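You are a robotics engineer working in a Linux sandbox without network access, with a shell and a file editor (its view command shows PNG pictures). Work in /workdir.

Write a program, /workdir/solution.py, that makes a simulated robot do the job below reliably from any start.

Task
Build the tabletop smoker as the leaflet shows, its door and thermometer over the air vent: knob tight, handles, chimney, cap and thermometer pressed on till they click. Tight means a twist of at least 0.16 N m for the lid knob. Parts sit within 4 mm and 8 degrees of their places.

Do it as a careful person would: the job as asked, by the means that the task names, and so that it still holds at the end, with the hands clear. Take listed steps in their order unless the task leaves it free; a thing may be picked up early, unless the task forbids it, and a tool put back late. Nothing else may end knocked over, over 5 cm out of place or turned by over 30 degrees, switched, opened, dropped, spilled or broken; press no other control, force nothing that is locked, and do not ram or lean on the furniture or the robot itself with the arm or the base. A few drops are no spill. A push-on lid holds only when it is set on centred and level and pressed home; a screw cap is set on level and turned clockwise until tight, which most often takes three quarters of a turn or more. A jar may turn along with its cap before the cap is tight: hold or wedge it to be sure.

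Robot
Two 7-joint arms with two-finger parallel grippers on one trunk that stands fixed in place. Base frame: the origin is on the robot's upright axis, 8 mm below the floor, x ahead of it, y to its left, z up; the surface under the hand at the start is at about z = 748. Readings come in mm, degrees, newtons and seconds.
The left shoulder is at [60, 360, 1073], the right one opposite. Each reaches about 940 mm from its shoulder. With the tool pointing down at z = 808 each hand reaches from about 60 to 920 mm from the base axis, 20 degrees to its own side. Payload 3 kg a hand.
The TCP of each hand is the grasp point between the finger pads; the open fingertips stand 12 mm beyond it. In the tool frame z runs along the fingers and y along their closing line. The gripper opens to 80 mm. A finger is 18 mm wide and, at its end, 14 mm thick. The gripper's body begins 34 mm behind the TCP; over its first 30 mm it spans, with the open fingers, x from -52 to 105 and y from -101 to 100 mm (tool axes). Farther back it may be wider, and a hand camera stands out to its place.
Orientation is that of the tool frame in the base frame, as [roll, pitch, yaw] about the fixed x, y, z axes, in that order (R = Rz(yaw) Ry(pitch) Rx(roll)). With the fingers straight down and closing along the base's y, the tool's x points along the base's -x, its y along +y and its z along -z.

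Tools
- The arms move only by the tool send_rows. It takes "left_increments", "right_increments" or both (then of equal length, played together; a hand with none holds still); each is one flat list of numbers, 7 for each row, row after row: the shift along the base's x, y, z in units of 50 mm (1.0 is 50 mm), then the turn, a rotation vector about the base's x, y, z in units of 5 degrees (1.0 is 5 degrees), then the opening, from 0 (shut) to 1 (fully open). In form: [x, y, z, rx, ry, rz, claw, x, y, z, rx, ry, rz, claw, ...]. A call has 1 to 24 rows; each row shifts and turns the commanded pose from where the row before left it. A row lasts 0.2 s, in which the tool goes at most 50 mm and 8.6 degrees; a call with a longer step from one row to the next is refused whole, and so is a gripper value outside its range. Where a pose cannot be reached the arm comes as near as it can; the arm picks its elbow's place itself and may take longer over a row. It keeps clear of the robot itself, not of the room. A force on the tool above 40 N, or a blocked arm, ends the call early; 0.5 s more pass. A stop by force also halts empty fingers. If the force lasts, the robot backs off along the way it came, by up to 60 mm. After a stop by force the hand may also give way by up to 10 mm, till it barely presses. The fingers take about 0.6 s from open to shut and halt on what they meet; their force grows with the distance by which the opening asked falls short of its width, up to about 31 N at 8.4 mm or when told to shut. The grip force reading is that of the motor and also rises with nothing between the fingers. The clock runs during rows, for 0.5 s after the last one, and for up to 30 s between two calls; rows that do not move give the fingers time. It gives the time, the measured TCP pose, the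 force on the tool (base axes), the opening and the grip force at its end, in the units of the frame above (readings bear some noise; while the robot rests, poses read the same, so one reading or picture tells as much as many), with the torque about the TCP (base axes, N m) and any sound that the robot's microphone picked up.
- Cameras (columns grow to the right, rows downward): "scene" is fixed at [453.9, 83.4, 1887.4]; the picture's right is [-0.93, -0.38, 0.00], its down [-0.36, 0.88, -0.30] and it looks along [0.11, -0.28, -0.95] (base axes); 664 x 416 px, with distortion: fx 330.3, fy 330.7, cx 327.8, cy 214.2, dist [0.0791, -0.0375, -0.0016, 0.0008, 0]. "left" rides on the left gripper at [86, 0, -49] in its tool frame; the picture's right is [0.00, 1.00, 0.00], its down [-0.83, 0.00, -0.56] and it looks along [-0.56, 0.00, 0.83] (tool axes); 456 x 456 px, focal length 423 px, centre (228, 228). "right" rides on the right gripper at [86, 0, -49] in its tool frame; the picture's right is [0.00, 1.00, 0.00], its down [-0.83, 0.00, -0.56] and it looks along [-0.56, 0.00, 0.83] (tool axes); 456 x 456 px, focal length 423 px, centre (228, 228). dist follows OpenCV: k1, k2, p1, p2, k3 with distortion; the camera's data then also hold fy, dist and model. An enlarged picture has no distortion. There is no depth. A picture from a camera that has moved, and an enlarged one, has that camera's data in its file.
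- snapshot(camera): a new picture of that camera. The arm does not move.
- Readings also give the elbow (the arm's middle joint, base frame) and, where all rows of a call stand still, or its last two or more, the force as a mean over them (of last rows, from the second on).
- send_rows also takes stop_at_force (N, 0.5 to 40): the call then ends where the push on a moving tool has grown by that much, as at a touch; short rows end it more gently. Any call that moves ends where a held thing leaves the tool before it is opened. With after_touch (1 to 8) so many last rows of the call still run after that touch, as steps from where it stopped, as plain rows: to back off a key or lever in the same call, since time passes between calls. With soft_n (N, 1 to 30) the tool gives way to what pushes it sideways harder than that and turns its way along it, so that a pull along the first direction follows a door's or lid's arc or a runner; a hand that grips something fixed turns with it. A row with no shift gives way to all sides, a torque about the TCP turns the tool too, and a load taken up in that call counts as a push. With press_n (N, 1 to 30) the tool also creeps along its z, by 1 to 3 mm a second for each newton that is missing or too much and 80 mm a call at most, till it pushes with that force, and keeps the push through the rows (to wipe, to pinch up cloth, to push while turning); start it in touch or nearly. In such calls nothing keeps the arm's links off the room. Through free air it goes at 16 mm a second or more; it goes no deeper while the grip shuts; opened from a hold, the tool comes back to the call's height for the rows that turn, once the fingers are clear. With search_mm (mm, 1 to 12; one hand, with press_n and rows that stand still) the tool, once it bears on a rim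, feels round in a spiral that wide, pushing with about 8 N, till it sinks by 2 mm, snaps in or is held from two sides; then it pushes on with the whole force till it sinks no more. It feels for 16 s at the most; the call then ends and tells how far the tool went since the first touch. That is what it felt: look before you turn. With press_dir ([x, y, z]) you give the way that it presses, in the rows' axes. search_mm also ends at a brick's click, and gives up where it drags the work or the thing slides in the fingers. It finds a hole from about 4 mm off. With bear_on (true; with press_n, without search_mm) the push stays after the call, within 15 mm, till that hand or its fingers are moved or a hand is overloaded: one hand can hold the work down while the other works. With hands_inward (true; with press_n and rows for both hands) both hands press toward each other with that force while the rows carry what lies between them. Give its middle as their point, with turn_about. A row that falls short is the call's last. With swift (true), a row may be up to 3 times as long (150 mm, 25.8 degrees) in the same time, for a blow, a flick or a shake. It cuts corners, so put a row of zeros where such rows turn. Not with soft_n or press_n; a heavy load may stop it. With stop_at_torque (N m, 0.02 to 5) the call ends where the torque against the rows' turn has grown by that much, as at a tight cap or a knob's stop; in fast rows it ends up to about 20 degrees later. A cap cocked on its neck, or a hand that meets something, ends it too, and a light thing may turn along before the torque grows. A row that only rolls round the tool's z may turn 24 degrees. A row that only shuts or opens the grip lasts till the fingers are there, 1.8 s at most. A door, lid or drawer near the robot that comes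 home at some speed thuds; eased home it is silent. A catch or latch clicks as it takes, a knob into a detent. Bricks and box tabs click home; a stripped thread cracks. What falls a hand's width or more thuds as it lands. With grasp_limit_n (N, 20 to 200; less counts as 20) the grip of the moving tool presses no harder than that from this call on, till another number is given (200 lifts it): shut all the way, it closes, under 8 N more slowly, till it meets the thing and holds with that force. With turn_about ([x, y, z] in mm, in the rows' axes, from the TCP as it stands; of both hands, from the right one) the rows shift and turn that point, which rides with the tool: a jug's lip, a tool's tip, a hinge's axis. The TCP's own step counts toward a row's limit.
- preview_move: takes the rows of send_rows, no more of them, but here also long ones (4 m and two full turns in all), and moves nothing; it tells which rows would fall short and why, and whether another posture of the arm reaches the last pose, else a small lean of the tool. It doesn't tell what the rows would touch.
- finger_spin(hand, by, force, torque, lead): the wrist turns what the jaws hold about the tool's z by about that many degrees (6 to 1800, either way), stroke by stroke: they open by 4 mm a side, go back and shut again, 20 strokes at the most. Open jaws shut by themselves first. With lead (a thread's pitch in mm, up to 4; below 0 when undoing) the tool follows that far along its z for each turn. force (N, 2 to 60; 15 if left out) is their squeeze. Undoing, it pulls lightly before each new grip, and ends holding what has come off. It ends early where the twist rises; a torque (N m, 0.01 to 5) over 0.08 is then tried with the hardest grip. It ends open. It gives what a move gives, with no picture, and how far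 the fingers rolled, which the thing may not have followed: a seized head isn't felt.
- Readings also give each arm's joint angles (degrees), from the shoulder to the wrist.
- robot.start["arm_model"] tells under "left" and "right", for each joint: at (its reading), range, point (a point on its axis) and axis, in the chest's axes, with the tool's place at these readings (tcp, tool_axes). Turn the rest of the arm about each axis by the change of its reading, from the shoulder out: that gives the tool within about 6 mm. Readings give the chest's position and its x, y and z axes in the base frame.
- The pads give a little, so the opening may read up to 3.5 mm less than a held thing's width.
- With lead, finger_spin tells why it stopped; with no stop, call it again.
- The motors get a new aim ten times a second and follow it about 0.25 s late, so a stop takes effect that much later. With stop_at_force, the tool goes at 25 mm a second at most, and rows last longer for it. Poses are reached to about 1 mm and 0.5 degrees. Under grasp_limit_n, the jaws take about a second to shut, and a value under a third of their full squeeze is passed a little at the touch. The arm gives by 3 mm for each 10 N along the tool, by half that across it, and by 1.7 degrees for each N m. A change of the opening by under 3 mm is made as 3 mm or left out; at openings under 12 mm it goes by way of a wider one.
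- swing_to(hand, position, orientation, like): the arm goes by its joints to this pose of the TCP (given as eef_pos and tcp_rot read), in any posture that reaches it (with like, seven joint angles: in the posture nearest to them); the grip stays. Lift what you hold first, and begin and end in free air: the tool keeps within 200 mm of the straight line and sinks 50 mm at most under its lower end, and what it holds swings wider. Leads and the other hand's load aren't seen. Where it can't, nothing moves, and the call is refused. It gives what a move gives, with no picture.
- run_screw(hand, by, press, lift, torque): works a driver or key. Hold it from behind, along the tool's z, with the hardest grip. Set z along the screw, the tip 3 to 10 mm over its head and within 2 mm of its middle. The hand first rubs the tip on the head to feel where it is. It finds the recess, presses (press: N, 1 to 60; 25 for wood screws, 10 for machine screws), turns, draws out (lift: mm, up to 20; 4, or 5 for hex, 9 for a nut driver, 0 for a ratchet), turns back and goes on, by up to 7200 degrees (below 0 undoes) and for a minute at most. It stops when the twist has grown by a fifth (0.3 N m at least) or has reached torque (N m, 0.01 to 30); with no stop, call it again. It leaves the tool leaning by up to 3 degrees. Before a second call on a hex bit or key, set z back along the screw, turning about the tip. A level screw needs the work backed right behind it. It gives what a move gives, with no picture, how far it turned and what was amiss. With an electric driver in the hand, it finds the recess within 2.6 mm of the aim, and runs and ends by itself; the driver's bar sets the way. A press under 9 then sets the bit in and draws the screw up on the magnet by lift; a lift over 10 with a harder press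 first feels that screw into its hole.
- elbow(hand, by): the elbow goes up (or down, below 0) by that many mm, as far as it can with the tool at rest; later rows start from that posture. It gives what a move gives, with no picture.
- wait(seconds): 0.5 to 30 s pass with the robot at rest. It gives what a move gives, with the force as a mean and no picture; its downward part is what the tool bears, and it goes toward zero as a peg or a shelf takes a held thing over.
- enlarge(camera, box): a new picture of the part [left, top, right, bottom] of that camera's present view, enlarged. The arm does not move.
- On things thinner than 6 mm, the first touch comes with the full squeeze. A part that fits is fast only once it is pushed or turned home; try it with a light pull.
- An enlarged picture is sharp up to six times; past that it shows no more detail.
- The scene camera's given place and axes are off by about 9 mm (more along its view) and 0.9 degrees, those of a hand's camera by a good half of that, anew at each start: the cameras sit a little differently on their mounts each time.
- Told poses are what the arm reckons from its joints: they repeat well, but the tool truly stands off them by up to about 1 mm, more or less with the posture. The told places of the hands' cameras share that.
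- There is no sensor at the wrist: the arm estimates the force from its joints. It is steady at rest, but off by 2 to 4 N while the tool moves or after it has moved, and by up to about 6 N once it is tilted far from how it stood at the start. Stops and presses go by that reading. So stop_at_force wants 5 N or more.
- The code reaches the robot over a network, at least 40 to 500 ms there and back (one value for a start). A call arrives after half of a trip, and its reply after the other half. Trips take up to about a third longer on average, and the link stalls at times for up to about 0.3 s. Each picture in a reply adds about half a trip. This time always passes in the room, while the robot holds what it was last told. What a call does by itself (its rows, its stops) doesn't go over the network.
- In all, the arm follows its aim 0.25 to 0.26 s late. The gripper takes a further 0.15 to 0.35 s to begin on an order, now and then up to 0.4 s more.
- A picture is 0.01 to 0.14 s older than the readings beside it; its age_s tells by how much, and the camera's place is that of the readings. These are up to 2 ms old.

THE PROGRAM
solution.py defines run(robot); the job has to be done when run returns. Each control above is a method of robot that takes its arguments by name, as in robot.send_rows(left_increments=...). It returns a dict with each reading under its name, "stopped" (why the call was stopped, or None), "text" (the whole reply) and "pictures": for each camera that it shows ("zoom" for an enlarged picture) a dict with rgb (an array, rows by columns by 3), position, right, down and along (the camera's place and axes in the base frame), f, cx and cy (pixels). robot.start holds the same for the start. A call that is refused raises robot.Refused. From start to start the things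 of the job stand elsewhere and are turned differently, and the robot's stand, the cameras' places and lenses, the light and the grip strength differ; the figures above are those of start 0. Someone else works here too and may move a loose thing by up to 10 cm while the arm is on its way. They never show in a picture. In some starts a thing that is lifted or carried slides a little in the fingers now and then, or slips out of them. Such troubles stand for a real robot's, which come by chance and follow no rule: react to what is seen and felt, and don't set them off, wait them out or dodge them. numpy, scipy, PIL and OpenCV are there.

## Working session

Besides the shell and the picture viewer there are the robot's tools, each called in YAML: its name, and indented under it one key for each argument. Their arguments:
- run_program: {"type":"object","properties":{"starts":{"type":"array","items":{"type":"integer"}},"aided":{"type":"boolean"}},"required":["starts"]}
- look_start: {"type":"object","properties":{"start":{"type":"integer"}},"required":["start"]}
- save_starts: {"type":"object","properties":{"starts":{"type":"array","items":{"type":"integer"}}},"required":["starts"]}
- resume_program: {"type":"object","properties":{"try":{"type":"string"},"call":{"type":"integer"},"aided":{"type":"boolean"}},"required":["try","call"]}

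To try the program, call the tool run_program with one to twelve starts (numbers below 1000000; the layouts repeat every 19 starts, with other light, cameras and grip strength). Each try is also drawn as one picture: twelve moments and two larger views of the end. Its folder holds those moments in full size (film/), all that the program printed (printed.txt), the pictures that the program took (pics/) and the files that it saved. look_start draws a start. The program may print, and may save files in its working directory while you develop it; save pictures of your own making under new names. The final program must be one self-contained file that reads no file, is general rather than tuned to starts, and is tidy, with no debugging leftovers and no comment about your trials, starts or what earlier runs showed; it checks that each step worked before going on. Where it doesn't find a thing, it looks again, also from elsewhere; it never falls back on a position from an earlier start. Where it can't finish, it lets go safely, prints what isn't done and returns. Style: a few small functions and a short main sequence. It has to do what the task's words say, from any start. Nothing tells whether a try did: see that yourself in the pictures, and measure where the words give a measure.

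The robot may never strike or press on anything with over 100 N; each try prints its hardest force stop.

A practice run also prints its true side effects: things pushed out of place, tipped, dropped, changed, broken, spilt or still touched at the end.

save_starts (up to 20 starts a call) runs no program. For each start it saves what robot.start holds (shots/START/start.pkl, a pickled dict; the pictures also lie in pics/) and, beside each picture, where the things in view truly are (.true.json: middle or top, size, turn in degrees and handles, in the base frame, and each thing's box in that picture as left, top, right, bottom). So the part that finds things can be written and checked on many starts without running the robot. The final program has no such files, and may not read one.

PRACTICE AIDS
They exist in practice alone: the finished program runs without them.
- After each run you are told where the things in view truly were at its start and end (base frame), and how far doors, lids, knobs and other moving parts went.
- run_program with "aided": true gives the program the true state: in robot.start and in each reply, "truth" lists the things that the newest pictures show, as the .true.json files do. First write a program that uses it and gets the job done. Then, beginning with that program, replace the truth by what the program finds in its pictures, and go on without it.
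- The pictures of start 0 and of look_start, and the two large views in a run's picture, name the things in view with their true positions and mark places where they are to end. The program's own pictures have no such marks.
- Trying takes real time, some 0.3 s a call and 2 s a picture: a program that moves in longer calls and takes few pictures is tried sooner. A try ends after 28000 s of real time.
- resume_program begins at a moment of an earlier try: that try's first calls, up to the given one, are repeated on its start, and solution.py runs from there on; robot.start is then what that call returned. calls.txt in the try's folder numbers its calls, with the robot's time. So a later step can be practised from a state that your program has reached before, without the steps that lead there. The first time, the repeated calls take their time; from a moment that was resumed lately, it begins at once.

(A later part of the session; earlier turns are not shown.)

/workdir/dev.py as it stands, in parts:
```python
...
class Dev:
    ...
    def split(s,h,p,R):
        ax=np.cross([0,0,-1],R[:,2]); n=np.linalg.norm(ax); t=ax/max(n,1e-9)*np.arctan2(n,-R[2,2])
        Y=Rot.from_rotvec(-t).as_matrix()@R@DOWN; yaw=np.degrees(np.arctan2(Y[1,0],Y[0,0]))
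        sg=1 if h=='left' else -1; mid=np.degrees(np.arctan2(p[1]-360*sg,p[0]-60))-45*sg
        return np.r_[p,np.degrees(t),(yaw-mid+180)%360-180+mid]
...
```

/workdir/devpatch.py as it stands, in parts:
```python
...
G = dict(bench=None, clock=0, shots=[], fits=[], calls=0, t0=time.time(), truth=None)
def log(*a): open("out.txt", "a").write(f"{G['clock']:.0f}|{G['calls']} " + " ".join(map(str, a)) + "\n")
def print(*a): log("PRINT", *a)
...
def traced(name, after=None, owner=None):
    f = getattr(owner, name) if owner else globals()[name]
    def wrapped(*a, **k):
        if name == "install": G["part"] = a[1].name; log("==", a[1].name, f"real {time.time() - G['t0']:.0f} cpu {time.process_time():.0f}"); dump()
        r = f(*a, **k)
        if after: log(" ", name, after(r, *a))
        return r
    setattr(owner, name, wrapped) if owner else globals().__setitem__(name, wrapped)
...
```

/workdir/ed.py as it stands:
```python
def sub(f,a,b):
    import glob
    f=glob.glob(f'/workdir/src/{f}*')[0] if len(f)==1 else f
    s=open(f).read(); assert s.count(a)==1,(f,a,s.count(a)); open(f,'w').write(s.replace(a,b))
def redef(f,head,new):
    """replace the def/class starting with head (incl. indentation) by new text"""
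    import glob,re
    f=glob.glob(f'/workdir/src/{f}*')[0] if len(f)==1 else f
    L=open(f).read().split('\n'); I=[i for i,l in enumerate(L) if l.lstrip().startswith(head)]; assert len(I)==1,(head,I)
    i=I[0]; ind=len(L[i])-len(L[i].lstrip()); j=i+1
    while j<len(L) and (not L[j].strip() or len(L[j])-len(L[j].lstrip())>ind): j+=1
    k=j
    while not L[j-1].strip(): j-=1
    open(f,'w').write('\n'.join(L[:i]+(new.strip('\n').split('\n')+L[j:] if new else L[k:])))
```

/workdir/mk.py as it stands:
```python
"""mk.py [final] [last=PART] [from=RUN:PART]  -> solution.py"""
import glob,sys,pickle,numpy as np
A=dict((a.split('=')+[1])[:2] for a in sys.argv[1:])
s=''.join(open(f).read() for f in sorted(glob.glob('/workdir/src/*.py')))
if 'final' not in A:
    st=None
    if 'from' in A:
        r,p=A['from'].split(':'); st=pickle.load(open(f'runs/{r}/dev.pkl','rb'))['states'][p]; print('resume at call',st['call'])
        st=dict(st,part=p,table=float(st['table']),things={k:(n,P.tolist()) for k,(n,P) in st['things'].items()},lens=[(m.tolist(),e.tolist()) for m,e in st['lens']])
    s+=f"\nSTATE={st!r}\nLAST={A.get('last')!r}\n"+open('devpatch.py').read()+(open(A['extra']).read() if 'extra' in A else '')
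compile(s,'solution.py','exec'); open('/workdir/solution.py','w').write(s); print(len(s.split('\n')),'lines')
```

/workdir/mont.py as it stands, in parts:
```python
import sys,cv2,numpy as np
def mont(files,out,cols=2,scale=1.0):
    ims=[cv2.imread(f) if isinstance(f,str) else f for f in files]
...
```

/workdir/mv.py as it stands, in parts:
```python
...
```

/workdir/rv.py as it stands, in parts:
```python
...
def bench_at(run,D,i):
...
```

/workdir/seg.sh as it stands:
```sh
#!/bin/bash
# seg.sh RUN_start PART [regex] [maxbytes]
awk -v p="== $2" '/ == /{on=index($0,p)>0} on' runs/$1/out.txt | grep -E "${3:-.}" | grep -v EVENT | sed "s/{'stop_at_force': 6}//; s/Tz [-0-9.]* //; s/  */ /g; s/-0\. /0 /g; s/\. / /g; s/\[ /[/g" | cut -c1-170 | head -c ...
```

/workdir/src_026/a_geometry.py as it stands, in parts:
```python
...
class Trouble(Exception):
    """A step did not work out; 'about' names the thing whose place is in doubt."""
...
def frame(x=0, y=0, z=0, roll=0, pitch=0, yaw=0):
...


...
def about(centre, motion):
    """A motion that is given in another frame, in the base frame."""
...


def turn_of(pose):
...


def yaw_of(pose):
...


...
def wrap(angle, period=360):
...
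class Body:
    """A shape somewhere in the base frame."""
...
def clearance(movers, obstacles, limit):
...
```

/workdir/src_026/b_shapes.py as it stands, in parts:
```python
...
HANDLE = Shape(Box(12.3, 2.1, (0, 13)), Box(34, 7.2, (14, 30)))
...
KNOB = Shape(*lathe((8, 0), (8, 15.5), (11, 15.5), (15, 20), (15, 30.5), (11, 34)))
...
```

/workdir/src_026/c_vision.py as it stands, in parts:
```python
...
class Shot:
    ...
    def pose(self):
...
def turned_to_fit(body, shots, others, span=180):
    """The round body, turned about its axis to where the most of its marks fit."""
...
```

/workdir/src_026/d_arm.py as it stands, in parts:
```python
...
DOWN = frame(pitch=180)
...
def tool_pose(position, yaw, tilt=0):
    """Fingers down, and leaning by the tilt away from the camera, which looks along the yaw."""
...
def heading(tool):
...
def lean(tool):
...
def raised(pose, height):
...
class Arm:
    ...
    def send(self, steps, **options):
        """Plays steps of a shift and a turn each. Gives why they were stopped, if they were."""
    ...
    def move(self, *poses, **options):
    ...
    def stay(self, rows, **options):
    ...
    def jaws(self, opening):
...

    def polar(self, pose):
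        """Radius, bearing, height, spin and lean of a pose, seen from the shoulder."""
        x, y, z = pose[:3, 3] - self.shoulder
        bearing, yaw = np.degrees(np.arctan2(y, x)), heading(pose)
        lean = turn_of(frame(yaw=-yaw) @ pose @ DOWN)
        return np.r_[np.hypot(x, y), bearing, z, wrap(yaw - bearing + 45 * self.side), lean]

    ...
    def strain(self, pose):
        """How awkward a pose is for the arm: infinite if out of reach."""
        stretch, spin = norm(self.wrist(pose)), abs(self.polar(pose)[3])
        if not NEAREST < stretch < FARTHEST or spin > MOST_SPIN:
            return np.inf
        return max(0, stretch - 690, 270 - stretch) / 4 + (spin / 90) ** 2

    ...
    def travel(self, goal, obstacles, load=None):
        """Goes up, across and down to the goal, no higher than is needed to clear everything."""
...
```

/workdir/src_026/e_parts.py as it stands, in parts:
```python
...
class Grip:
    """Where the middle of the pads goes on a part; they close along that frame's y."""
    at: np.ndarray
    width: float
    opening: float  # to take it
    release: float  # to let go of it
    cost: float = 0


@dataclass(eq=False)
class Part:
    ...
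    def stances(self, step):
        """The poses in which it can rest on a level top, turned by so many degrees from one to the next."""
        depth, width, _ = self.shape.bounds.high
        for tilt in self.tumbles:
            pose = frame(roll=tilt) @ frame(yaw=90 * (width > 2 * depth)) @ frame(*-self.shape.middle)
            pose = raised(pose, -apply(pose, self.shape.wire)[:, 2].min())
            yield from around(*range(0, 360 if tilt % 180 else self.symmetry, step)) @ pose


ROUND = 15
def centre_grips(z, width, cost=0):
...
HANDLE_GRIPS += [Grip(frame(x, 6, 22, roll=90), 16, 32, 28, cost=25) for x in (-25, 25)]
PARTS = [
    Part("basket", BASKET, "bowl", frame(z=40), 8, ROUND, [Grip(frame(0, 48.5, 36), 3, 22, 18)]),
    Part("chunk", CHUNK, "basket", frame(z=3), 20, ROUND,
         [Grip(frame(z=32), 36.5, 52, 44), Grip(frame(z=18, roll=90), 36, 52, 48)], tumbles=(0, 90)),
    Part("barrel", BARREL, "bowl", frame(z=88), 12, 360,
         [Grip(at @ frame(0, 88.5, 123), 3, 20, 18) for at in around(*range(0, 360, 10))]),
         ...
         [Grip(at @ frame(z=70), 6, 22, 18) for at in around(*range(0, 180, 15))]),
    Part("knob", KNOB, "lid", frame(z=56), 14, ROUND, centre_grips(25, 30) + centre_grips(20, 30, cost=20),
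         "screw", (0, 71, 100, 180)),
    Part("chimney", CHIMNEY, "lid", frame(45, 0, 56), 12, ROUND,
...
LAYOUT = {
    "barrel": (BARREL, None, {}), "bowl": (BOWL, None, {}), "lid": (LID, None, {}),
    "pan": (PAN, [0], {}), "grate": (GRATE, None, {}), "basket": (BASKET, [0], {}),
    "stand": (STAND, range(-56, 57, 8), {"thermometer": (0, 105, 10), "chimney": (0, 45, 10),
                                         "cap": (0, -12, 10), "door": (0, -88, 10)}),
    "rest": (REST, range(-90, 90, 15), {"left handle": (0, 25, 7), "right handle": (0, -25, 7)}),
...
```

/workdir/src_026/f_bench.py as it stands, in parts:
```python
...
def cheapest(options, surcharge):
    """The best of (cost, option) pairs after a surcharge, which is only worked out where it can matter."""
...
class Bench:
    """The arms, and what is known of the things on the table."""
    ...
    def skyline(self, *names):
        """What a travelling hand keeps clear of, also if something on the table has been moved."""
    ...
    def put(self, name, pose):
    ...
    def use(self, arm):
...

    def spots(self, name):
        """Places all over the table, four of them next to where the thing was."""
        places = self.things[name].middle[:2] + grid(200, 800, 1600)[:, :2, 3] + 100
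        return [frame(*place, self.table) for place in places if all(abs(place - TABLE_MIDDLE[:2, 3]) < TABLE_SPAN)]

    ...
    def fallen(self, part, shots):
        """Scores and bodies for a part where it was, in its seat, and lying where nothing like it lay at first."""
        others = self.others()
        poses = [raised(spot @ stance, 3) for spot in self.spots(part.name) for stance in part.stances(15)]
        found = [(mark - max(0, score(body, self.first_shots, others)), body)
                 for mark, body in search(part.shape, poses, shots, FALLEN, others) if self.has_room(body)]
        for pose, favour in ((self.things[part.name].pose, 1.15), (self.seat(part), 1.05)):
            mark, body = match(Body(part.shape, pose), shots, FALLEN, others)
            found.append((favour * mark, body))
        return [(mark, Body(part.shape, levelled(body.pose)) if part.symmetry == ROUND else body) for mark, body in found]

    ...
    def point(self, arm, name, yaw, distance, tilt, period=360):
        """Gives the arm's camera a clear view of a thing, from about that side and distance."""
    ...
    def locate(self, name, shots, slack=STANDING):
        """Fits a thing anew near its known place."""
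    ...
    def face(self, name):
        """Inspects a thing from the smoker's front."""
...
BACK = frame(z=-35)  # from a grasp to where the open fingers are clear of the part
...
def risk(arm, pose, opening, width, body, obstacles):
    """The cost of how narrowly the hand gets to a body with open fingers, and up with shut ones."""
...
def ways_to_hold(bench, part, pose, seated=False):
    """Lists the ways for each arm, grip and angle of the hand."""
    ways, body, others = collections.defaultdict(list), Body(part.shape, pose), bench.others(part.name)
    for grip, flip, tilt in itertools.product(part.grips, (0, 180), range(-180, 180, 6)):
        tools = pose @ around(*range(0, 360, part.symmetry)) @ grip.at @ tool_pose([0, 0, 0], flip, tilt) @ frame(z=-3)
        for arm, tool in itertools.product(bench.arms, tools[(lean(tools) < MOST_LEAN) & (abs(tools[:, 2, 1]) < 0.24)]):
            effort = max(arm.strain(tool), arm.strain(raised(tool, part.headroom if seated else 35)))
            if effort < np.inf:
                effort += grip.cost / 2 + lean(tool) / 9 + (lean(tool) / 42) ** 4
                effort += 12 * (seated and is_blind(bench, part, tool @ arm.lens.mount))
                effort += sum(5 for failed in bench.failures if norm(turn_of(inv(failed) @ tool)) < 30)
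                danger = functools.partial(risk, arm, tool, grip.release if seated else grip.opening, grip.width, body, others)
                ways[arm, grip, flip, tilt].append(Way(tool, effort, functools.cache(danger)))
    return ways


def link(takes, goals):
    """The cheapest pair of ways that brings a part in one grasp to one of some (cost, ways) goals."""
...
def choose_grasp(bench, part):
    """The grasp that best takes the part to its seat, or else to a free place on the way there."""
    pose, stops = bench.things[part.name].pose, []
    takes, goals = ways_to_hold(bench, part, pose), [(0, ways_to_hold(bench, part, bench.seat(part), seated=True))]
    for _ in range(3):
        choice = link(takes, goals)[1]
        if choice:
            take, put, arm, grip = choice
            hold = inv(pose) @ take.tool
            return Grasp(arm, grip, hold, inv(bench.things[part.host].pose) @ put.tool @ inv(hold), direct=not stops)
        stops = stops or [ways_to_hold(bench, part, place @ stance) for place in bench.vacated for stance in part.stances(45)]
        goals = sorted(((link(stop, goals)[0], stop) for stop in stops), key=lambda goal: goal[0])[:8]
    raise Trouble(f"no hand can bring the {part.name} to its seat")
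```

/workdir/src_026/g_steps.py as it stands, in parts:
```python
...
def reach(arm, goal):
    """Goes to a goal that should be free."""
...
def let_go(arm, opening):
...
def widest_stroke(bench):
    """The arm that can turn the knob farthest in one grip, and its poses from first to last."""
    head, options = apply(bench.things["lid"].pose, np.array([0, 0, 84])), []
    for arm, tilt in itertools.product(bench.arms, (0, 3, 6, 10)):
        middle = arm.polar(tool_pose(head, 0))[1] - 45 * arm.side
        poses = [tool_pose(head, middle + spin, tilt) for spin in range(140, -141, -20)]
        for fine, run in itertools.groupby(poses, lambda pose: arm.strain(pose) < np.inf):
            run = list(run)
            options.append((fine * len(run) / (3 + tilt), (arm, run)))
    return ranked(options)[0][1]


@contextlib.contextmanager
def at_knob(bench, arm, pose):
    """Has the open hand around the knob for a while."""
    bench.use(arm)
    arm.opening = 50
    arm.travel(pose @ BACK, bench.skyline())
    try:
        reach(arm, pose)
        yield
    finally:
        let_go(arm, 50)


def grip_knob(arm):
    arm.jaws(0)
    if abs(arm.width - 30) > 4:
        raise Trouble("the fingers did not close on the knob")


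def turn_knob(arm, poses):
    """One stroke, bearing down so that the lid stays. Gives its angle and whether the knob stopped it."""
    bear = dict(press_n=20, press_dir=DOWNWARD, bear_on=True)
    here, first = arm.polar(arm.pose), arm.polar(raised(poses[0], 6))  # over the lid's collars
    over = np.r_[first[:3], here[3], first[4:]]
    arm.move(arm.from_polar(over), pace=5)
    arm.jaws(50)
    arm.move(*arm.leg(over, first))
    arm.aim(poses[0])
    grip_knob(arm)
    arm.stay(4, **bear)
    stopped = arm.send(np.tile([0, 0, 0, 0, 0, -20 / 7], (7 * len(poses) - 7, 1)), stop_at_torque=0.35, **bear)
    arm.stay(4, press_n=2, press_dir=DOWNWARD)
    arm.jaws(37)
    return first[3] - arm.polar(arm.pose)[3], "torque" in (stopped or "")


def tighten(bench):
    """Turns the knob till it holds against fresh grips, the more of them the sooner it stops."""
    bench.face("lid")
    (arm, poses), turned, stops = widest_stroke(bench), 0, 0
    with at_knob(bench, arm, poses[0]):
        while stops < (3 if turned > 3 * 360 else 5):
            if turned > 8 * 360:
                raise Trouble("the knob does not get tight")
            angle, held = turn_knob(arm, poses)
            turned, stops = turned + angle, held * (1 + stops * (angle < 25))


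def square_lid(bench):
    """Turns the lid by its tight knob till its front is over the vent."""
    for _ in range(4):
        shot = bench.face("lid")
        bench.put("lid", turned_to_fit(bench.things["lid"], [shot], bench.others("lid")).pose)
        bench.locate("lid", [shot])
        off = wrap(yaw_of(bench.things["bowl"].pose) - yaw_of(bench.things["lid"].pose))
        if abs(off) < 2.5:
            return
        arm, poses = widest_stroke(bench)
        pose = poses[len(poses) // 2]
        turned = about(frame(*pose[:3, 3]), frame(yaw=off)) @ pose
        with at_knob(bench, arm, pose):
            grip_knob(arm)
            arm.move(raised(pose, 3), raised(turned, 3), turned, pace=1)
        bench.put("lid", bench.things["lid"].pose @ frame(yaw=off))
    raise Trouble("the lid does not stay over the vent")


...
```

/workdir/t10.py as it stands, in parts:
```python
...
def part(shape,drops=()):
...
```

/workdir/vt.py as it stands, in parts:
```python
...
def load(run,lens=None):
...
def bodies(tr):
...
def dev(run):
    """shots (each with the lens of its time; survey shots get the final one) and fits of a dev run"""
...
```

```bash
cd /workdir && export OMP_NUM_THREADS=1 OPENBLAS_NUM_THREADS=1 && timeout 500 python3 mv.py 018 020 022 024 | cut -c1-200 | head -c 4000; ./seg.sh 026_start28 knob "turn_knob" 6000 | tail -c 3000
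```

```text
018_start0 smoker barrel 27 barrel:inspect/look -> 28 barrel:bring/take [ 21. -67.   0.] yaw 0.0 tilt 0
018_start2 smoker barrel 14 basket:inspect/look -> 15 basket:inspect/look [78. 28.  0.] yaw 0.0 tilt 0
020_start11 water pan 54 pan:inspect/look -> 55 pan:bring/take [71. 20.  0.] yaw 0.0 tilt 0
024_start1 hickory chunk 26 chunk:holding/take/take -> 27 chunk:install/install/review [ 48. 132.   0.] yaw -86.0 tilt 0
024_start1 smoker lid 101 lid:holding/take/take -> 102 lid:install/install/review [8. 1. 0.] yaw 0.0 tilt 0
024_start1 chimney cap 284 cap:holding/take/take -> 285 cap:install/install/review [-36. 313.  -5.] yaw 214.0 tilt 90
024_start12 charcoal basket 17 basket:take/take/inspect -> 18 basket:holding/take/take [-20.  52.   0.] yaw -1.0 tilt 0
024_start12 lid knob 155 knob:holding/take/take -> 156 knob:install/install/review [-443.  748.   -2.] yaw 297.0 tilt 90
024_start2 chimney cap 310 cap:holding/take/take -> 311 cap:install/install/review [-47. 308.  -5.] yaw 213.0 tilt 90
024_start2 hopper 412 cap:take/take/inspect -> 413 cap:holding/take/take [-11. -14.   0.] yaw 15.0 tilt 54
024_start6 chimney cap 146 cap:holding/take/take -> 147 cap:install/install/review [ 412. -156.   -8.] yaw 135.0 tilt 13
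024_start9 charcoal basket 17 basket:take/take/inspect -> 18 basket:holding/take/take [67. 25.  0.] yaw 0.0 tilt 0
on': True} [695.6 134.1 1034.9] F [-4 1.6 20.6] w 29.0
1305|616  fit_part/tighten/turn_knob l {'stop_at_torque': 0.35, 'press_n': 20, 'bear_on': True} [695.7 135.5 1034.9] F [-6.6 3.3 19.7] w 29.0
1306|617  fit_part/tighten/turn_knob l {'stop_at_torque': 0.35, 'press_n': 20, 'bear_on': True} [695.8 135.6 1034.9] F [-8.1 4 20.2] w 29.0
1307|618  tighten/turn_knob/stay l {'press_n': 2} [696.1 135.9 1034.9] F [-3.3 1 2.9] w 29.0
1309|619  turn_knob/jaws/stay l {} [696.2 136.4 1033.5] F [-1.7 0.6 -0.4] w 36.9
1309|619 turn_knob (280, False)
1312|621  turn_knob/jaws/stay l {} [697 136 1042.2] F [-1.9 1.1 -0.8] w 49.9
1328|628  tighten/turn_knob/stay l {'press_n': 20, 'bear_on': True} [696.7 136.7 1035.7] F [-7 3 20.3] w 28.8
1334|629  fit_part/tighten/turn_knob l {'stop_at_torque': 0.35, 'press_n': 20, 'bear_on': True} [697.1 136.1 1034.6] F [-4.4 1.4 20.7] w 28.6
1340|630  fit_part/tighten/turn_knob l {'stop_at_torque': 0.35, 'press_n': 20, 'bear_on': True} [696.8 135.2 1034.2] F [-6.4 2.4 21.3] w 28.6
1346|631  fit_part/tighten/turn_knob l {'stop_at_torque': 0.35, 'press_n': 20, 'bear_on': True} [696.7 135.2 1033.9] F [-5.3 2.7 19.1] w 28.6
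1352|632  fit_part/tighten/turn_knob l {'stop_at_torque': 0.35, 'press_n': 20, 'bear_on': True} [696.7 135.8 1033.9] F [-7.8 5.7 19.8] w 28.6
1353|633  fit_part/tighten/turn_knob l {'stop_at_torque': 0.35, 'press_n': 20, 'bear_on': True} [696.7 135.8 1033.9] F [-6.7 5.5 20.3] w 28.6
1354|634  tighten/turn_knob/stay l {'press_n': 2} [696.9 135.8 1033.9] F [-2.2 3.2 3.2] w 28.6
1356|635  turn_knob/jaws/stay l {} [696.7 135.9 1032.9] F [-1.9 1.5 -0.5] w 36.7
1356|635 turn_knob (280, False)
1359|637  turn_knob/jaws/stay l {} [696.2 137.1 1042.7] F [-1.3 1.6 0 ] w 49.7
1372|642  tighten/turn_knob/stay l {'press_n': 20, 'bear_on': True} [696.8 136.5 1036.4] F [-5.7 3.2 19.7] w 29.0
1379|643  fit_part/tighten/turn_knob l {'stop_at_torque': 0.35, 'press_n': 20, 'bear_on': True} [697.1 135.8 1034 ] F [-5 -0.1 19.7] w 28.6
1388|644  fit_part/tighten/turn_knob l {'stop_at_torque': 0.35, 'press_n': 20, 'bear_on': True} [696.8 135 1033.9] F [-5.7 1.9 21.2] w 28.6
1393|645  fit_part/tighten/turn_knob l {'stop_at_torque': 0.35, 'press_n': 20, 'bear_on': True} [696.3 135.2 1033.7] F [-4 2 19.] w 28.6
1399|646  fit_part/tighten/turn_knob l {'stop_at_torque': 0.35, 'press_n': 20, 'bear_on': True} [696.7 135.9 1033.3] F [-4.1 0.8 19.5] w 28.8
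1400|647  fit_part/tighten/turn_knob l {'stop_at_torque': 0.35, 'press_n': 20, 'bear_on': True} [696.7 136 1033.3] F [-4.3 2.3 20.6] w 28.8
1402|648  tighten/turn_knob/stay l {'press_n': 2} [696.6 136.2 1033.3] F [-1.5 -0.1 2.3] w 28.6
1404|649  turn_knob/jaws/stay l {} [696.7 136.3 1031.5] F [-2.2 1.5 0.2] w 36.7
1404|649 turn_knob (280, False)
1407|651  turn_knob/jaws/stay l {} [696.7 136.4 1042.8] F [-0.9 0.6 -0.8] w 49.7
1422|658  tighten/turn_knob/stay l {'press_n': 20, 'bear_on': True} [696.4 136.4 1036 ] F [-6.5 3.9 19.7] w 28.8
1428|659  fit_part/tighten/turn_knob l {'stop_at_torque': 
```

```bash
cd /workdir && for d in runs/025_* runs/026_*; do echo -n "${d#runs/}: "; grep -E "turn_knob (l|r) \{'stop_at_torque|turn_knob/stay . \{'press_n': 20|turn_knob \(" $d/out.txt | sed -E "s/.*stay .*Tz ([-0-9.]+) .*/[\1]/; s/.*Tz ([-0-9.]+) .*/\1/; s/.*turn_knob \(([0-9]+), (.).*/=\1\2 |/" | tr '\n' ' ' | sed 's/0\././g' | rev | cut -c1-190 | rev; echo; done | head -c 5000
```

```text
025_start22: 
025_start23: 
025_start24: 
025_start29: 
025_start30: 
025_start34: 
025_start35: 
025_start36: 
026_start21: 
026_start25: 
026_start26: 
026_start28: 
026_start31: 
026_start32: 
026_start37: 
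026_start42: bash: rev: command not found
bash: rev: command not found
bash: rev: command not found
bash: rev: command not found
bash: rev: command not found
bash: rev: command not found
bash: rev: command not found
bash: rev: command not found
bash: rev: command not found
bash: rev: command not found
bash: rev: command not found
bash: rev: command not found
bash: rev: command not found
bash: rev: command not found
bash: rev: command not found
bash: rev: command not found
bash: rev: command not found
bash: rev: command not found
bash: rev: command not found
bash: rev: command not found
bash: rev: command not found
bash: rev: command not found
bash: rev: command not found
bash: rev: command not found
bash: rev: command not found
bash: rev: command not found
bash: rev: command not found
bash: rev: command not found
bash: rev: command not found
bash: rev: command not found
bash: rev: command not found
bash: rev: command not found
```

```bash
cd /workdir && cat > kn.sh <<'E'
#!/bin/bash
# kn.sh RUN: last torque readings of the knob strokes
for d in runs/$1*; do echo -n "${d#runs/}: "; grep -E "turn_knob (l|r) \{'stop_at_torque|turn_knob/stay . \{'press_n': 20|turn_knob \(" $d/out.txt | sed -E "s/.*stay .*Tz ([-0-9.]+) .*/[\1]/; s/.*Tz ([-0-9.]+) .*/\1/; s/.*turn_knob \((-?[0-9]+), (.).*/=\1\2 |/" | tr '\n' ' ' | sed 's/0\././g' | tail -c ${2:-190}; echo; done
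E
chmod +x kn.sh; ./kn.sh 025; ./kn.sh 026
```

```text
025_start22: 04] -.03 -.09 .22 =163T | [.21] .06 .04 -.01 .12 -.06 =280F | [-.05] -.05 .2 -.15 .19 =258T | [-.12] .03 .18 -.09 .04 -.09 =280F | [.08] .06 .04 .22 =181T | [-.01] .0 =5T | [-.01] .15 =5T | 
025_start23: 
025_start24: 02] -.08 .05 .08 -.01 .05 =280F | [.0] -.06 -.03 .13 -.07 .04 =280F | [.11] -.04 .03 .18 .01 -.02 =280F | [.0] .07 .08 -.01 .09 .05 =280F | [-.04] .11 =27T | [.04] .12 =20T | [.0] .07 =3T | 
025_start29:  .07 =280F | [.05] .08 .03 .09 .01 -.04 =280F | [-.14] .14 .1 .06 .02 .0 =281F | [.07] .06 -.06 .08 -.05 -.05 =280F | [-.17] -.01 =35T | [.16] -.07 =31T | [-.08] .06 =9T | [-.06] .02 =11T | 
025_start30: | [.22] .16 .16 .29 .07 .16 =281F | [.1] -.01 .07 .22 .03 .08 =280F | [.03] .16 -.05 .15 .06 .05 =280F | [-.04] .03 .12 .15 -.09 -.14 =280F | [.2] .11 =49T | [.0] .1 =11T | [-.13] .05 =7T | 
025_start34: 120F | [-.07] -.2 -.26 =120F | [-.13] -.12 -.09 =120F | [-.1] .0 -.16 =120F | [-.04] -.18 -.15 =120F | [-.12] -.12 -.23 =120F | [-.18] -.26 -.23 =106T | [-.05] -.1 =18T | [-.12] -.27 =13T | 
025_start35: =280F | [.11] .13 .08 .19 .12 .16 =280F | [.17] .12 .19 .17 .16 .09 =280F | [.12] .11 .19 .11 .05 .18 =280F | [.12] .07 .15 .18 .1 .13 =280F | [.0] .07 =44T | [.1] .18 =10T | [.11] .2 =3T | 
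025_start36: ] .02 -.03 .04 .02 .13 =280F | [.2] .05 .14 .07 .04 .02 =280F | [-.07] .07 -.01 -.02 .16 .07 =281F | [-.01] .02 .09 .12 .06 .09 =280F | [-.06] -.06 =32T | [-.04] .08 =13T | [.05] .07 =19T | 
026_start21: 80F | [.14] .1 .09 .08 .25 .12 =280F | [.12] .13 .11 .18 .13 .08 =280F | [.0] .02 .07 .23 .11 .16 =280F | [.14] .08 .14 .1 .06 .18 =280F | [.06] .03 =47T | [.03] .08 =11T | [.21] .21 =11T | 
026_start25: 280F | [-.08] .06 -.06 -.06 -.15 -.03 =280F | [-.2] .09 .01 -.03 -.01 .01 =280F | [-.04] .0 .09 .0 -.03 -.08 =280F | [-.17] -.12 =30T | [-.1] -.08 =26T | [-.06] -.18 =9T | [-.16] -.06 =7T | 
026_start26:  [.03] .03 -.01 -.06 .06 .07 =280F | [.06] .14 .2 -.01 .0 -.01 =281F | [-.04] .05 -.04 .05 .1 .04 =281F | [.13] .06 .08 .09 .06 .04 =280F | [.09] .08 =47T | [.04] .07 =7T | [.06] .16 =11T | 
026_start28: 54T | [-.1] -.22 .03 -.03 -.05 -.1 =280F | [-.04] -.1 -.12 -.09 -.08 -.01 =280F | [-.15] -.19 .04 .06 -.18 -.14 =280F | [-.08] -.18 -.01 .27 -.01 =227T | [-.01] -.14 =24T | [-.2] -.31 =3T | 
026_start31: .1 .03 .05 -.01 .02 =280F | [-.02] -.08 -.02 -.05 -.06 -.09 =280F | [.01] .03 .04 .04 -.01 .09 =280F | [.02] -.01 .08 .01 .06 .06 =280F | [.09] .04 =55T | [-.03] .09 =10T | [-.05] .01 =8T | 
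026_start32: 
026_start37: 1 .04 -.04 .04 .05 =280F | [-.2] -.05 -.04 -.07 -.01 .1 =280F | [.03] -.02 .05 .03 -.15 -.01 =280F | [-.04] .11 .1 .06 -.04 -.03 =280F | [-.19] -.09 =19T | [.08] .03 =13T | [-.01] .06 =1T | 
026_start42:  .33 .12 .06 .21 =280F | [.03] .33 =38T | [.25] .3 .19 .09 .25 .25 =280F | [.21] .36 .22 .22 .05 .13 =281F | [.13] .22 .34 .26 .27 .1 =281F | [.07] .21 =48T | [.01] .07 =4T | [.0] .17 =3T | 
```

```bash
cd /workdir && export OMP_NUM_THREADS=1 OPENBLAS_NUM_THREADS=1 && cat > e2.py <<'E'
from ed import *
sub('e','for tilt in self.tumbles:','for tilt in self.tumbles or (0,):')
sub('f','''        poses = [raised(spot @ stance, 3) for spot in self.spots(part.name) for stance in part.stances(15)]
''','''        poses = [raised(spot @ stance, 3) for spot in self.spots(part.name) if part.tumbles for stance in part.stances(15)]
''')
sub('f','''    def spots(self, name):''','''    def stops(self, part):
        """The poses in which the part has room where another one stood before."""
        poses, others = (place @ stance for place in self.vacated for stance in part.stances(45)), self.others(part.name)
        return [pose for pose in poses if clearance([Body(part.shape, pose)], others[:-1], 8) >= 8]

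    def spots(self, name):''')
sub('f','stops = stops or [ways_to_hold(bench, part, place @ stance) for place in bench.vacated for stance in part.stances(45)]',
 'stops = stops or [ways_to_hold(bench, part, stop) for stop in bench.stops(part)]')
E
python3 e2.py
cat > t4.py <<'E'
"""N=starts SEEDS=n t4.py [parts]: planner on saved starts (SEEDS: things moved by chance)"""
from vt import *
import json,os
class R: pass
def start_bench(n):
    r=R(); r.start=pickle.load(open(f'shots/{n}/start.pkl','rb')); b=Bench(r)
    W=bodies([t for c in('scene','left','right') for t in json.load(open(f'shots/{n}/pics/000_{c}.true.json'))['things']])
    W['left handle']=W.pop('handle'); W['right handle']=W.pop('handle2'); b.things=W; b.lost=set(); b.table=W['bowl'].pose[2,3]
    return b
def one(n,seed=None):
    b=start_bench(n); W=b.things; out=f'{n}: '; t=time.time(); rng=np.random.default_rng(seed)
    for p in PARTS:
        seat=W[p.host].pose@p.seat
        if p.name in W and (len(sys.argv)<2 or p.name.split()[-1] in sys.argv):
            if seed is not None and p.name in LAYOUT:
                for _ in range(50):
                    q=Body(p.shape,about(frame(yaw=rng.uniform(0,360)),frame(rng.uniform(50,100)))@W[p.name].pose)
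                    if clearance([q],b.others(p.name)[:-1],15)>=15: W[p.name]=q; break
            try:
                for _ in range(3):
                    g=choose_grasp(b,p); origin=W[p.name].pose; goal=W[p.host].pose@g.goal
                    a,c=origin@g.hold,goal@g.hold; o=b.others(p.name)
                    k=risk(g.arm,a,g.grip.opening,g.grip.width,W[p.name],o),risk(g.arm,c,g.grip.release,g.grip.width,Body(p.shape,goal),o)
                    out+=f"{p.name[:4]}:{g.arm.name[0]}{-np.degrees(np.arcsin(a[2,0])):.0f}"+(f"({k[0]:.0f},{k[1]:.0f})" if max(k)>4 else '')+('*' if g.grip.cost else '')+' '
                    if g.direct: break
                    W[p.name].pose=goal; out+=f'>({goal[0,3]:.0f},{goal[1,3]:.0f},{180-lean(goal):.0f}) '
            except Trouble: out+=f'{p.name}:NONE({W[p.name].pose[0,3]:.0f},{W[p.name].pose[1,3]:.0f}) '
        if not p.tumbles: b.vacated.append(frame(*W[p.name].pose[:2,3],b.table))
        W[p.name]=Body(p.shape,seat)
    return out+f'{time.time()-t:.0f}s'
if __name__=='__main__':
    for n in eval(os.environ.get("N","range(19)")):
        for s in (range(int(os.environ['SEEDS'])) if 'SEEDS' in os.environ else [None]): print(one(n,s),flush=True)
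E
N="[1015,32]" python3 t4.py pan knob; (N="[*range(19),1007,1015,1018,32]" SEEDS=4 timeout 3000 python3 t4.py basket chunk barrel pan grate lid knob > t4.out 2>&1 &)
```

```text
1015: pan:r12 >(483,334,0) pan:l0* knob:l0 70s
32: pan:r36 >(511,385,0) pan:l12(2,8)* knob:NONE(937,-131) 464s
```

```bash
cd /workdir && export OMP_NUM_THREADS=1 OPENBLAS_NUM_THREADS=1 && cat > t11.py <<'E'
from t4 import *
b=start_bench(32); W=b.things
for p in PARTS[:9]:
    if not p.tumbles: b.vacated.append(frame(*W[p.name].pose[:2,3],b.table))
    W[p.name]=Body(p.shape,W[p.host].pose@p.seat)
p=PARTS[9]; print({k:(v.pose[:3,3],round(yaw_of(v.pose))) for k,v in W.items() if k in('leaflet','leaflet2','rest','knob','stand')})
ways=ways_to_hold(b,p,W['knob'].pose); L=sorted([(w.effort,k,w) for k,ws in ways.items() for w in ws],key=lambda e:e[0]); print(len(L))
for e,k,w in L[:400:25]:
    bs=k[0].bodies(w.tool,k[1].opening)
    print(round(e,1),k[0].name,p.grips.index(k[1]),k[2:],round(heading(w.tool)),w.risk(),{n:[round(clearance([x],[o],15),1) for x in bs] for n,o in W.items() if n!='knob' and clearance(bs,[o],15)<15})
E
python3 t11.py | head -c 4000
```

```text
{'knob': (array([ 937., -131.,  747.]), -155), 'stand': (array([543.,  59., 747.]), 14)}
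0
```

```bash
cd /workdir && export OMP_NUM_THREADS=1 OPENBLAS_NUM_THREADS=1 && cat t4.out | head -c 1500; pkill -f t4.py; cat > e2.py <<'E'
from ed import *
sub('e','''PARTS = [
''','''KNOB_GRIPS = centre_grips(25, 30) + centre_grips(20, 30, cost=20)
KNOB_GRIPS += [Grip(frame(x, 0, 28), 30, 46, 42, cost=6 * x) for x in (10, 12.5, 15)]  # at the very end of the reach
PARTS = [
''')
sub('e','''    Part("knob", KNOB, "lid", frame(z=56), 14, ROUND, centre_grips(25, 30) + centre_grips(20, 30, cost=20),
         "screw", (0, 71, 100, 180)),''','''    Part("knob", KNOB, "lid", frame(z=56), 14, ROUND, KNOB_GRIPS, "screw", (0, 71, 100, 180)),''')
sub('f','''    for _ in range(3):
        choice = link(takes, goals)[1]''','''    if all(way.risk() == np.inf for ways in takes.values() for way in ways):
        raise Trouble(f"no hand can take the {part.name} where it is")
    for _ in range(3):
        choice = link(takes, goals)[1]''')
redef('g','def at_knob','''
def hand_at(bench, arm, pose, opening):
    """Has the open hand around a fitted part for a while."""
    bench.use(arm)
    arm.opening = opening
    arm.travel(pose @ BACK, bench.skyline())
    try:
        reach(arm, pose)
        yield
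    finally:
        let_go(arm, opening)
''')
redef('g','def grip_knob','''
def close_on(arm, width):
    arm.jaws(0)
    if abs(arm.width - width) > 4:
        raise Trouble("the fingers did not close on what they are to turn")
''')
sub('g','''    grip_knob(arm)
    arm.stay(4, **bear)
    stopped = arm.send(np.tile([0, 0, 0, 0, 0, -20 / 7], (7 * len(poses) - 7, 1)), stop_at_torque=0.35, **bear)
''','''    close_on(arm, 30)
    arm.stay(4, **bear)
    steps = np.tile([1] * 23 + [-1], 5)  # a call ends with the twist taken off, as the next one counts from there
    steps = steps[:np.argmax(steps.cumsum() > 7 * len(poses) - 7)]
    stopped = arm.send(np.outer(steps, [0, 0, 0, 0, 0, -20 / 7]), stop_at_torque=0.35, **bear)
''')
sub('g','with at_knob(bench, arm, poses[0]):','with hand_at(bench, arm, poses[0], 50):')
redef('g','def square_lid','''
def turn_in_place(bench, name, grasped, lift, angle):
    """Turns a thing about its axis, by a part of the grasped shape that is fast on it."""
    def arc(way):
        return [about(bench.things[name].pose, frame(z=lift, yaw=yaw)) @ way.tool for yaw in np.linspace(0, angle, 12)]

    options = [(way.effort, (way, arm, grip)) for part in PARTS if part.shape is grasped
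               for (arm, grip, *_), ways in ways_to_hold(bench, part, bench.seat(part), seated=True).items() for way in ways]
    choice = cheapest(options, lambda option: option[0].risk() + max(map(option[1].strain, arc(option[0]))))[1]
    if choice is not None:
        way, arm, grip = choice
        with hand_at(bench, arm, way.tool, grip.release):
            close_on(arm, grip.width)
            arm.move(*arc(way), raised(arc(way)[-1], -lift), pace=1)
        bench.put(name, bench.things[name].pose @ frame(yaw=angle))


def square(bench, name, grasped, lift):
    """Makes sure that a thing's front is over the vent; it may have turned along with the knob."""
    for tolerance in (2.5, 2.5, 3, 4, 5):
        shot = bench.face(name)
        bench.put(name, turned_to_fit(bench.things[name], [shot], bench.others(name)).pose)
        bench.locate(name, [shot])
        off = wrap(yaw_of(bench.things["bowl"].pose) - yaw_of(bench.things[name].pose))
        if abs(off) < tolerance:
            return
        turn_in_place(bench, name, grasped, lift, np.clip(off, -90, 90))
    raise Trouble(f"the {name}'s front does not stay over the vent")
''')
sub('g','''        square_lid(bench)
''','''        square(bench, "barrel", HANDLE, lift=0)
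        square(bench, "lid", KNOB, lift=3)
''')
E
python3 e2.py; cat rv.py; time python3 t11.py | head -c 3000
```

```text
0: bask:r0 chun:r0 barr:r18 pan:r-6(0,4)* grat:r0 lid:r0 31s
"""helpers to replay reviews"""
from vt import *
class Fake:
    Refused=Exception
    def __init__(s,n): s.start=pickle.load(open(f'/workdir/shots/{n%19}/start.pkl','rb'))
def reviews(D):
    R=[]
    for i,p in enumerate(D['shots']):
        if 'review' in p['tag']:
            if R and R[-1][-1]==i-1 and sum('overview' in D['shots'][j]['tag'] for j in R[-1])<16: R[-1].append(i)
            else: R.append([i])
    return R
def bench_at(run,D,i):
    b=Bench(Fake(int(run.split('start')[1]))); p=D['shots'][i]; part=p['tag'].split(':')[0]; st=D['states'][part]
    b.table=p['table']; b.carriers=dict(st['carriers'])
    for k,(n,P) in list(st['things'].items())+list(p['things'].items()): b.things[k].pose=P
    b.lost=set(b.things)-set(p['things'])
    for a,(m,e) in zip(b.arms,st['lens']): a.lens.error=e
    return b,next(q for q in PARTS if q.name==part)
def desc(b): return f"{b.middle.round()} t{180-lean(b.pose):.0f}"
if __name__=='__main__':
    run=sys.argv[1]; S,D=dev(run); R=reviews(D); print([(k,D['shots'][r[0]]['tag'].split(':')[0],len(r)) for k,r in enumerate(R)])
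    old=[S[i] for i in range(16)]
    for k in eval(sys.argv[2]):
        b,p=bench_at(run,D,R[k][0]); shots=[S[i] for i in R[k]]; b.carriers.pop(p.name,None); b.lost.add(p.name); b.first_shots=old; t=time.time()
        f=(b.standing(p.name,shots) if p.name in LAYOUT else [])+b.fallen(p,shots)
        print(k,p.name,round(time.time()-t),[t['centre'] for s in shots for t in s.p['truth'] if t['name'] in FULL and t['name'].split()[-1]==p.name.split()[-1]][-2:])
        for m,body in ranked(f)[:7]: print('  ',round(m,2),'old',round(score(body,old,b.others()),2),desc(body))
        m,body=match(Body(p.shape,b.seat(p)),shots,FALLEN,b.others()); print('  seat',round(m,2),desc(body),{n:round(clearance([body],[o],0),1) for n,o in b.things.items() if n!=p.name and clearance([body],[o],0)<0})
{'knob': (array([ 937., -131.,  747.]), -155), 'stand': (array([543.,  59., 747.]), 14)}
29
50.2 right 5 (180, 42) 10 inf {}
60.4 right 6 (180, 54) 40 inf {}
real	0m2.122s
user	0m2.093s
sys	0m0.030s
```

```bash
cd /workdir && export OMP_NUM_THREADS=1 OPENBLAS_NUM_THREADS=1 && sed -i 's/L\[:400:25\]/L[:30]/' t11.py && python3 t11.py | head -c 3000; N="[32]" python3 t4.py knob
```

```text
{'knob': (array([ 937., -131.,  747.]), -155), 'stand': (array([543.,  59., 747.]), 14)}
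29
50.2 right 5 (180, 42) 10 inf {}
51.0 right 5 (180, 48) 25 inf {}
51.0 right 5 (180, 48) 10 inf {}
52.0 right 5 (0, -42) -170 0.0 {}
52.8 right 5 (180, 54) 25 inf {}
52.8 right 5 (0, -48) -170 0.0 {}
53.0 right 5 (180, 54) 10 inf {}
53.4 right 5 (180, 54) -5 inf {}
53.5 right 5 (0, -48) -155 0.0 {}
54.5 right 5 (0, -54) 175 0.1467284195025682 {}
54.8 right 5 (0, -54) -170 0.6944831377695326 {}
55.3 right 5 (0, -54) -155 0.1467284195025682 {}
57.1 right 6 (180, 42) 10 inf {}
57.2 right 6 (180, 42) 25 inf {}
57.9 right 6 (180, 48) 25 inf {}
57.9 right 6 (180, 48) 10 inf {}
58.9 right 6 (0, -42) -170 0.0 {}
58.9 right 6 (180, 48) -5 inf {}
59.6 right 6 (0, -42) -155 0.0 {}
59.7 right 6 (180, 54) 25 inf {}
59.7 right 6 (0, -48) -170 0.0 {}
59.9 right 6 (180, 54) 10 inf {}
60.0 right 6 (0, -48) 175 0.0 {}
60.4 right 6 (180, 54) -5 inf {}
60.4 right 6 (0, -48) -155 0.0 {}
60.4 right 6 (180, 54) 40 inf {}
61.5 right 6 (0, -54) 175 0.1467284195025682 {}
61.7 right 6 (0, -54) -170 0.6918814068054742 {}
62.2 right 6 (0, -54) -155 0.1467284195025682 {}
32: knob:r-42* 5s
```

```bash
cd /workdir && export OMP_NUM_THREADS=1 OPENBLAS_NUM_THREADS=1 && cat > e2.py <<'E'
from ed import *
sub('e','''    cost: float = 0

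''','''    cost: float = 0
    firm: bool = True  # enough to seat the part

''')
sub('e','''KNOB_GRIPS += [Grip(frame(x, 0, 28), 30, 46, 42, cost=6 * x) for x in (10, 12.5, 15)]  # at the very end of the reach
''','''KNOB_GRIPS += [Grip(frame(x, 0, 28), 30, 46, 42, cost=6 * x, firm=False) for x in (10, 12.5, 15)]
''')
sub('f','''    for grip, flip, tilt in itertools.product(part.grips, (0, 180), range(-180, 180, 6)):
''','''    grips = [grip for grip in part.grips if grip.firm or not seated]
    for grip, flip, tilt in itertools.product(grips, (0, 180), range(-180, 180, 6)):
''')
redef('d','def polar','''
    def bearing(self, point):
        return np.degrees(np.arctan2(point[1] - self.shoulder[1], point[0] - self.shoulder[0]))

    def spin(self, pose):
        return wrap(heading(pose) - self.bearing(pose[:3, 3]) + 45 * self.side)

    def polar(self, pose):
        """Radius, bearing, height, spin and lean of a pose, seen from the shoulder."""
        x, y, z = pose[:3, 3] - self.shoulder
        lean = turn_of(frame(yaw=-heading(pose)) @ pose @ DOWN)
        return np.r_[np.hypot(x, y), self.bearing(pose[:3, 3]), z, self.spin(pose), lean]
''')
sub('d','abs(self.polar(pose)[3])','abs(self.spin(pose))')
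sub('g','middle = arm.polar(tool_pose(head, 0))[1] - 45 * arm.side','middle = arm.bearing(head) - 45 * arm.side')
sub('g','return first[3] - arm.polar(arm.pose)[3], ','return first[3] - arm.spin(arm.pose), ')
E
python3 e2.py;  N="[32]" python3 t4.py knob
```

```text
32: knob:r-42* >(756,61,0) knob:l0 84s
```

```bash
cd /workdir && export OMP_NUM_THREADS=1 OPENBLAS_NUM_THREADS=1 && cat > x_sq.py <<'E'

_square = square
def square(bench, name, grasped, lift):
    _square(bench, name, grasped, lift)
    if name not in G:
        G[name] = 1
        log("INJECT turn", name)
        turn_in_place(bench, name, grasped, lift, -9 if name == "barrel" else -60)
        _square(bench, name, grasped, lift)
traced("turn_in_place", lambda r, b, n, g, l, a: f"TURNED {n} {a:.1f} {b.arm.name} lean {lean(b.arm.pose):.0f}")
E
cat > fk.py <<'E'
from rv import *
class Sim(Fake):
    def __init__(s,n): super().__init__(n); s.st=dict(s.start,stopped=None); s.n=0; s.w=30
    def send_rows(s,**k):
        h='left' if 'left_increments' in k else 'right'; P=frame(*s.st[h+'_eef_pos'],*s.st[h+'_tcp_rot'])
        for r in np.reshape(k[h+'_increments'],(-1,7))[:2 if s.n>21 and 'stop_at_torque' in k else 99]:
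            assert norm(r[:3])<=1 and norm(r[3:6])*5<=8.6 and 0<=r[6]<=1,r
            P[:3,3]+=r[:3]*50; P[:3,:3]=Rotation.from_rotvec(r[3:6]*5,degrees=True).as_matrix()@P[:3,:3]
        s.n+='stop_at_torque' in k
        s.st.update({h+'_eef_pos':P[:3,3],h+'_tcp_rot':Rotation.from_matrix(P[:3,:3]).as_euler('xyz',degrees=True),h+'_width':max(s.w,r[6]*80),'stopped':'torque' if s.n>22 and 'stop_at_torque' in k else None})
        if V: print(h,len(k[h+'_increments'])//7,P[:3,3],round(heading(P)),round(lean(P)),r[6]*80)
        return s.st
import rv; rv.Fake=Sim; V=0
S,D=dev('026_start28'); I=[i for i,p in enumerate(D['shots']) if 'square' in p['tag']]; print(I); b,p=bench_at('026_start28',D,I[0]); b.face=lambda n:S[I[0]]
b.carriers['knob']='lid'
tighten(b); print(b.arm.robot.n); V=1
b.arm.robot.w=69; turn_in_place(b,'barrel',HANDLE,0,6); b.arm.robot.w=30; turn_in_place(b,'lid',KNOB,3,90)
E
python3 fk.py | head -c 3000
```

```text
[91, 92]
25
left 24 [ 658.93  266.19 1036.35] -74 24 77.0
left 2 [658.93 266.19 976.22] -74 24 77.0
left 8 [663.03 252.57 944.24] -74 24 77.0
left 3 [663.03 252.57 944.24] -74 24 0.0
left 24 [651.16 248.4  944.2 ] -68 24 0.0
left 3 [651.16 248.4  944.2 ] -68 24 77.0
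left 5 [645.65 261.53 976.18] -68 24 77.0
left 14 [ 696.82  136.43 1071.49] -110 0 42.0
left 8 [ 696.8   136.39 1036.49] -110 0 42.0
left 3 [ 696.8   136.39 1036.49] -110 0 0.0
left 18 [ 696.8   136.39 1036.49] -20 0 0.0
left 3 [ 696.8   136.39 1036.49] -20 0 42.0
left 5 [ 696.82  136.43 1071.49] -20 0 42.0
```

```bash
cd /workdir && rm -rf src_027 && cp -r src src_027 && python3 mk.py extra=x_sq.py
```

```text
1609 lines
```

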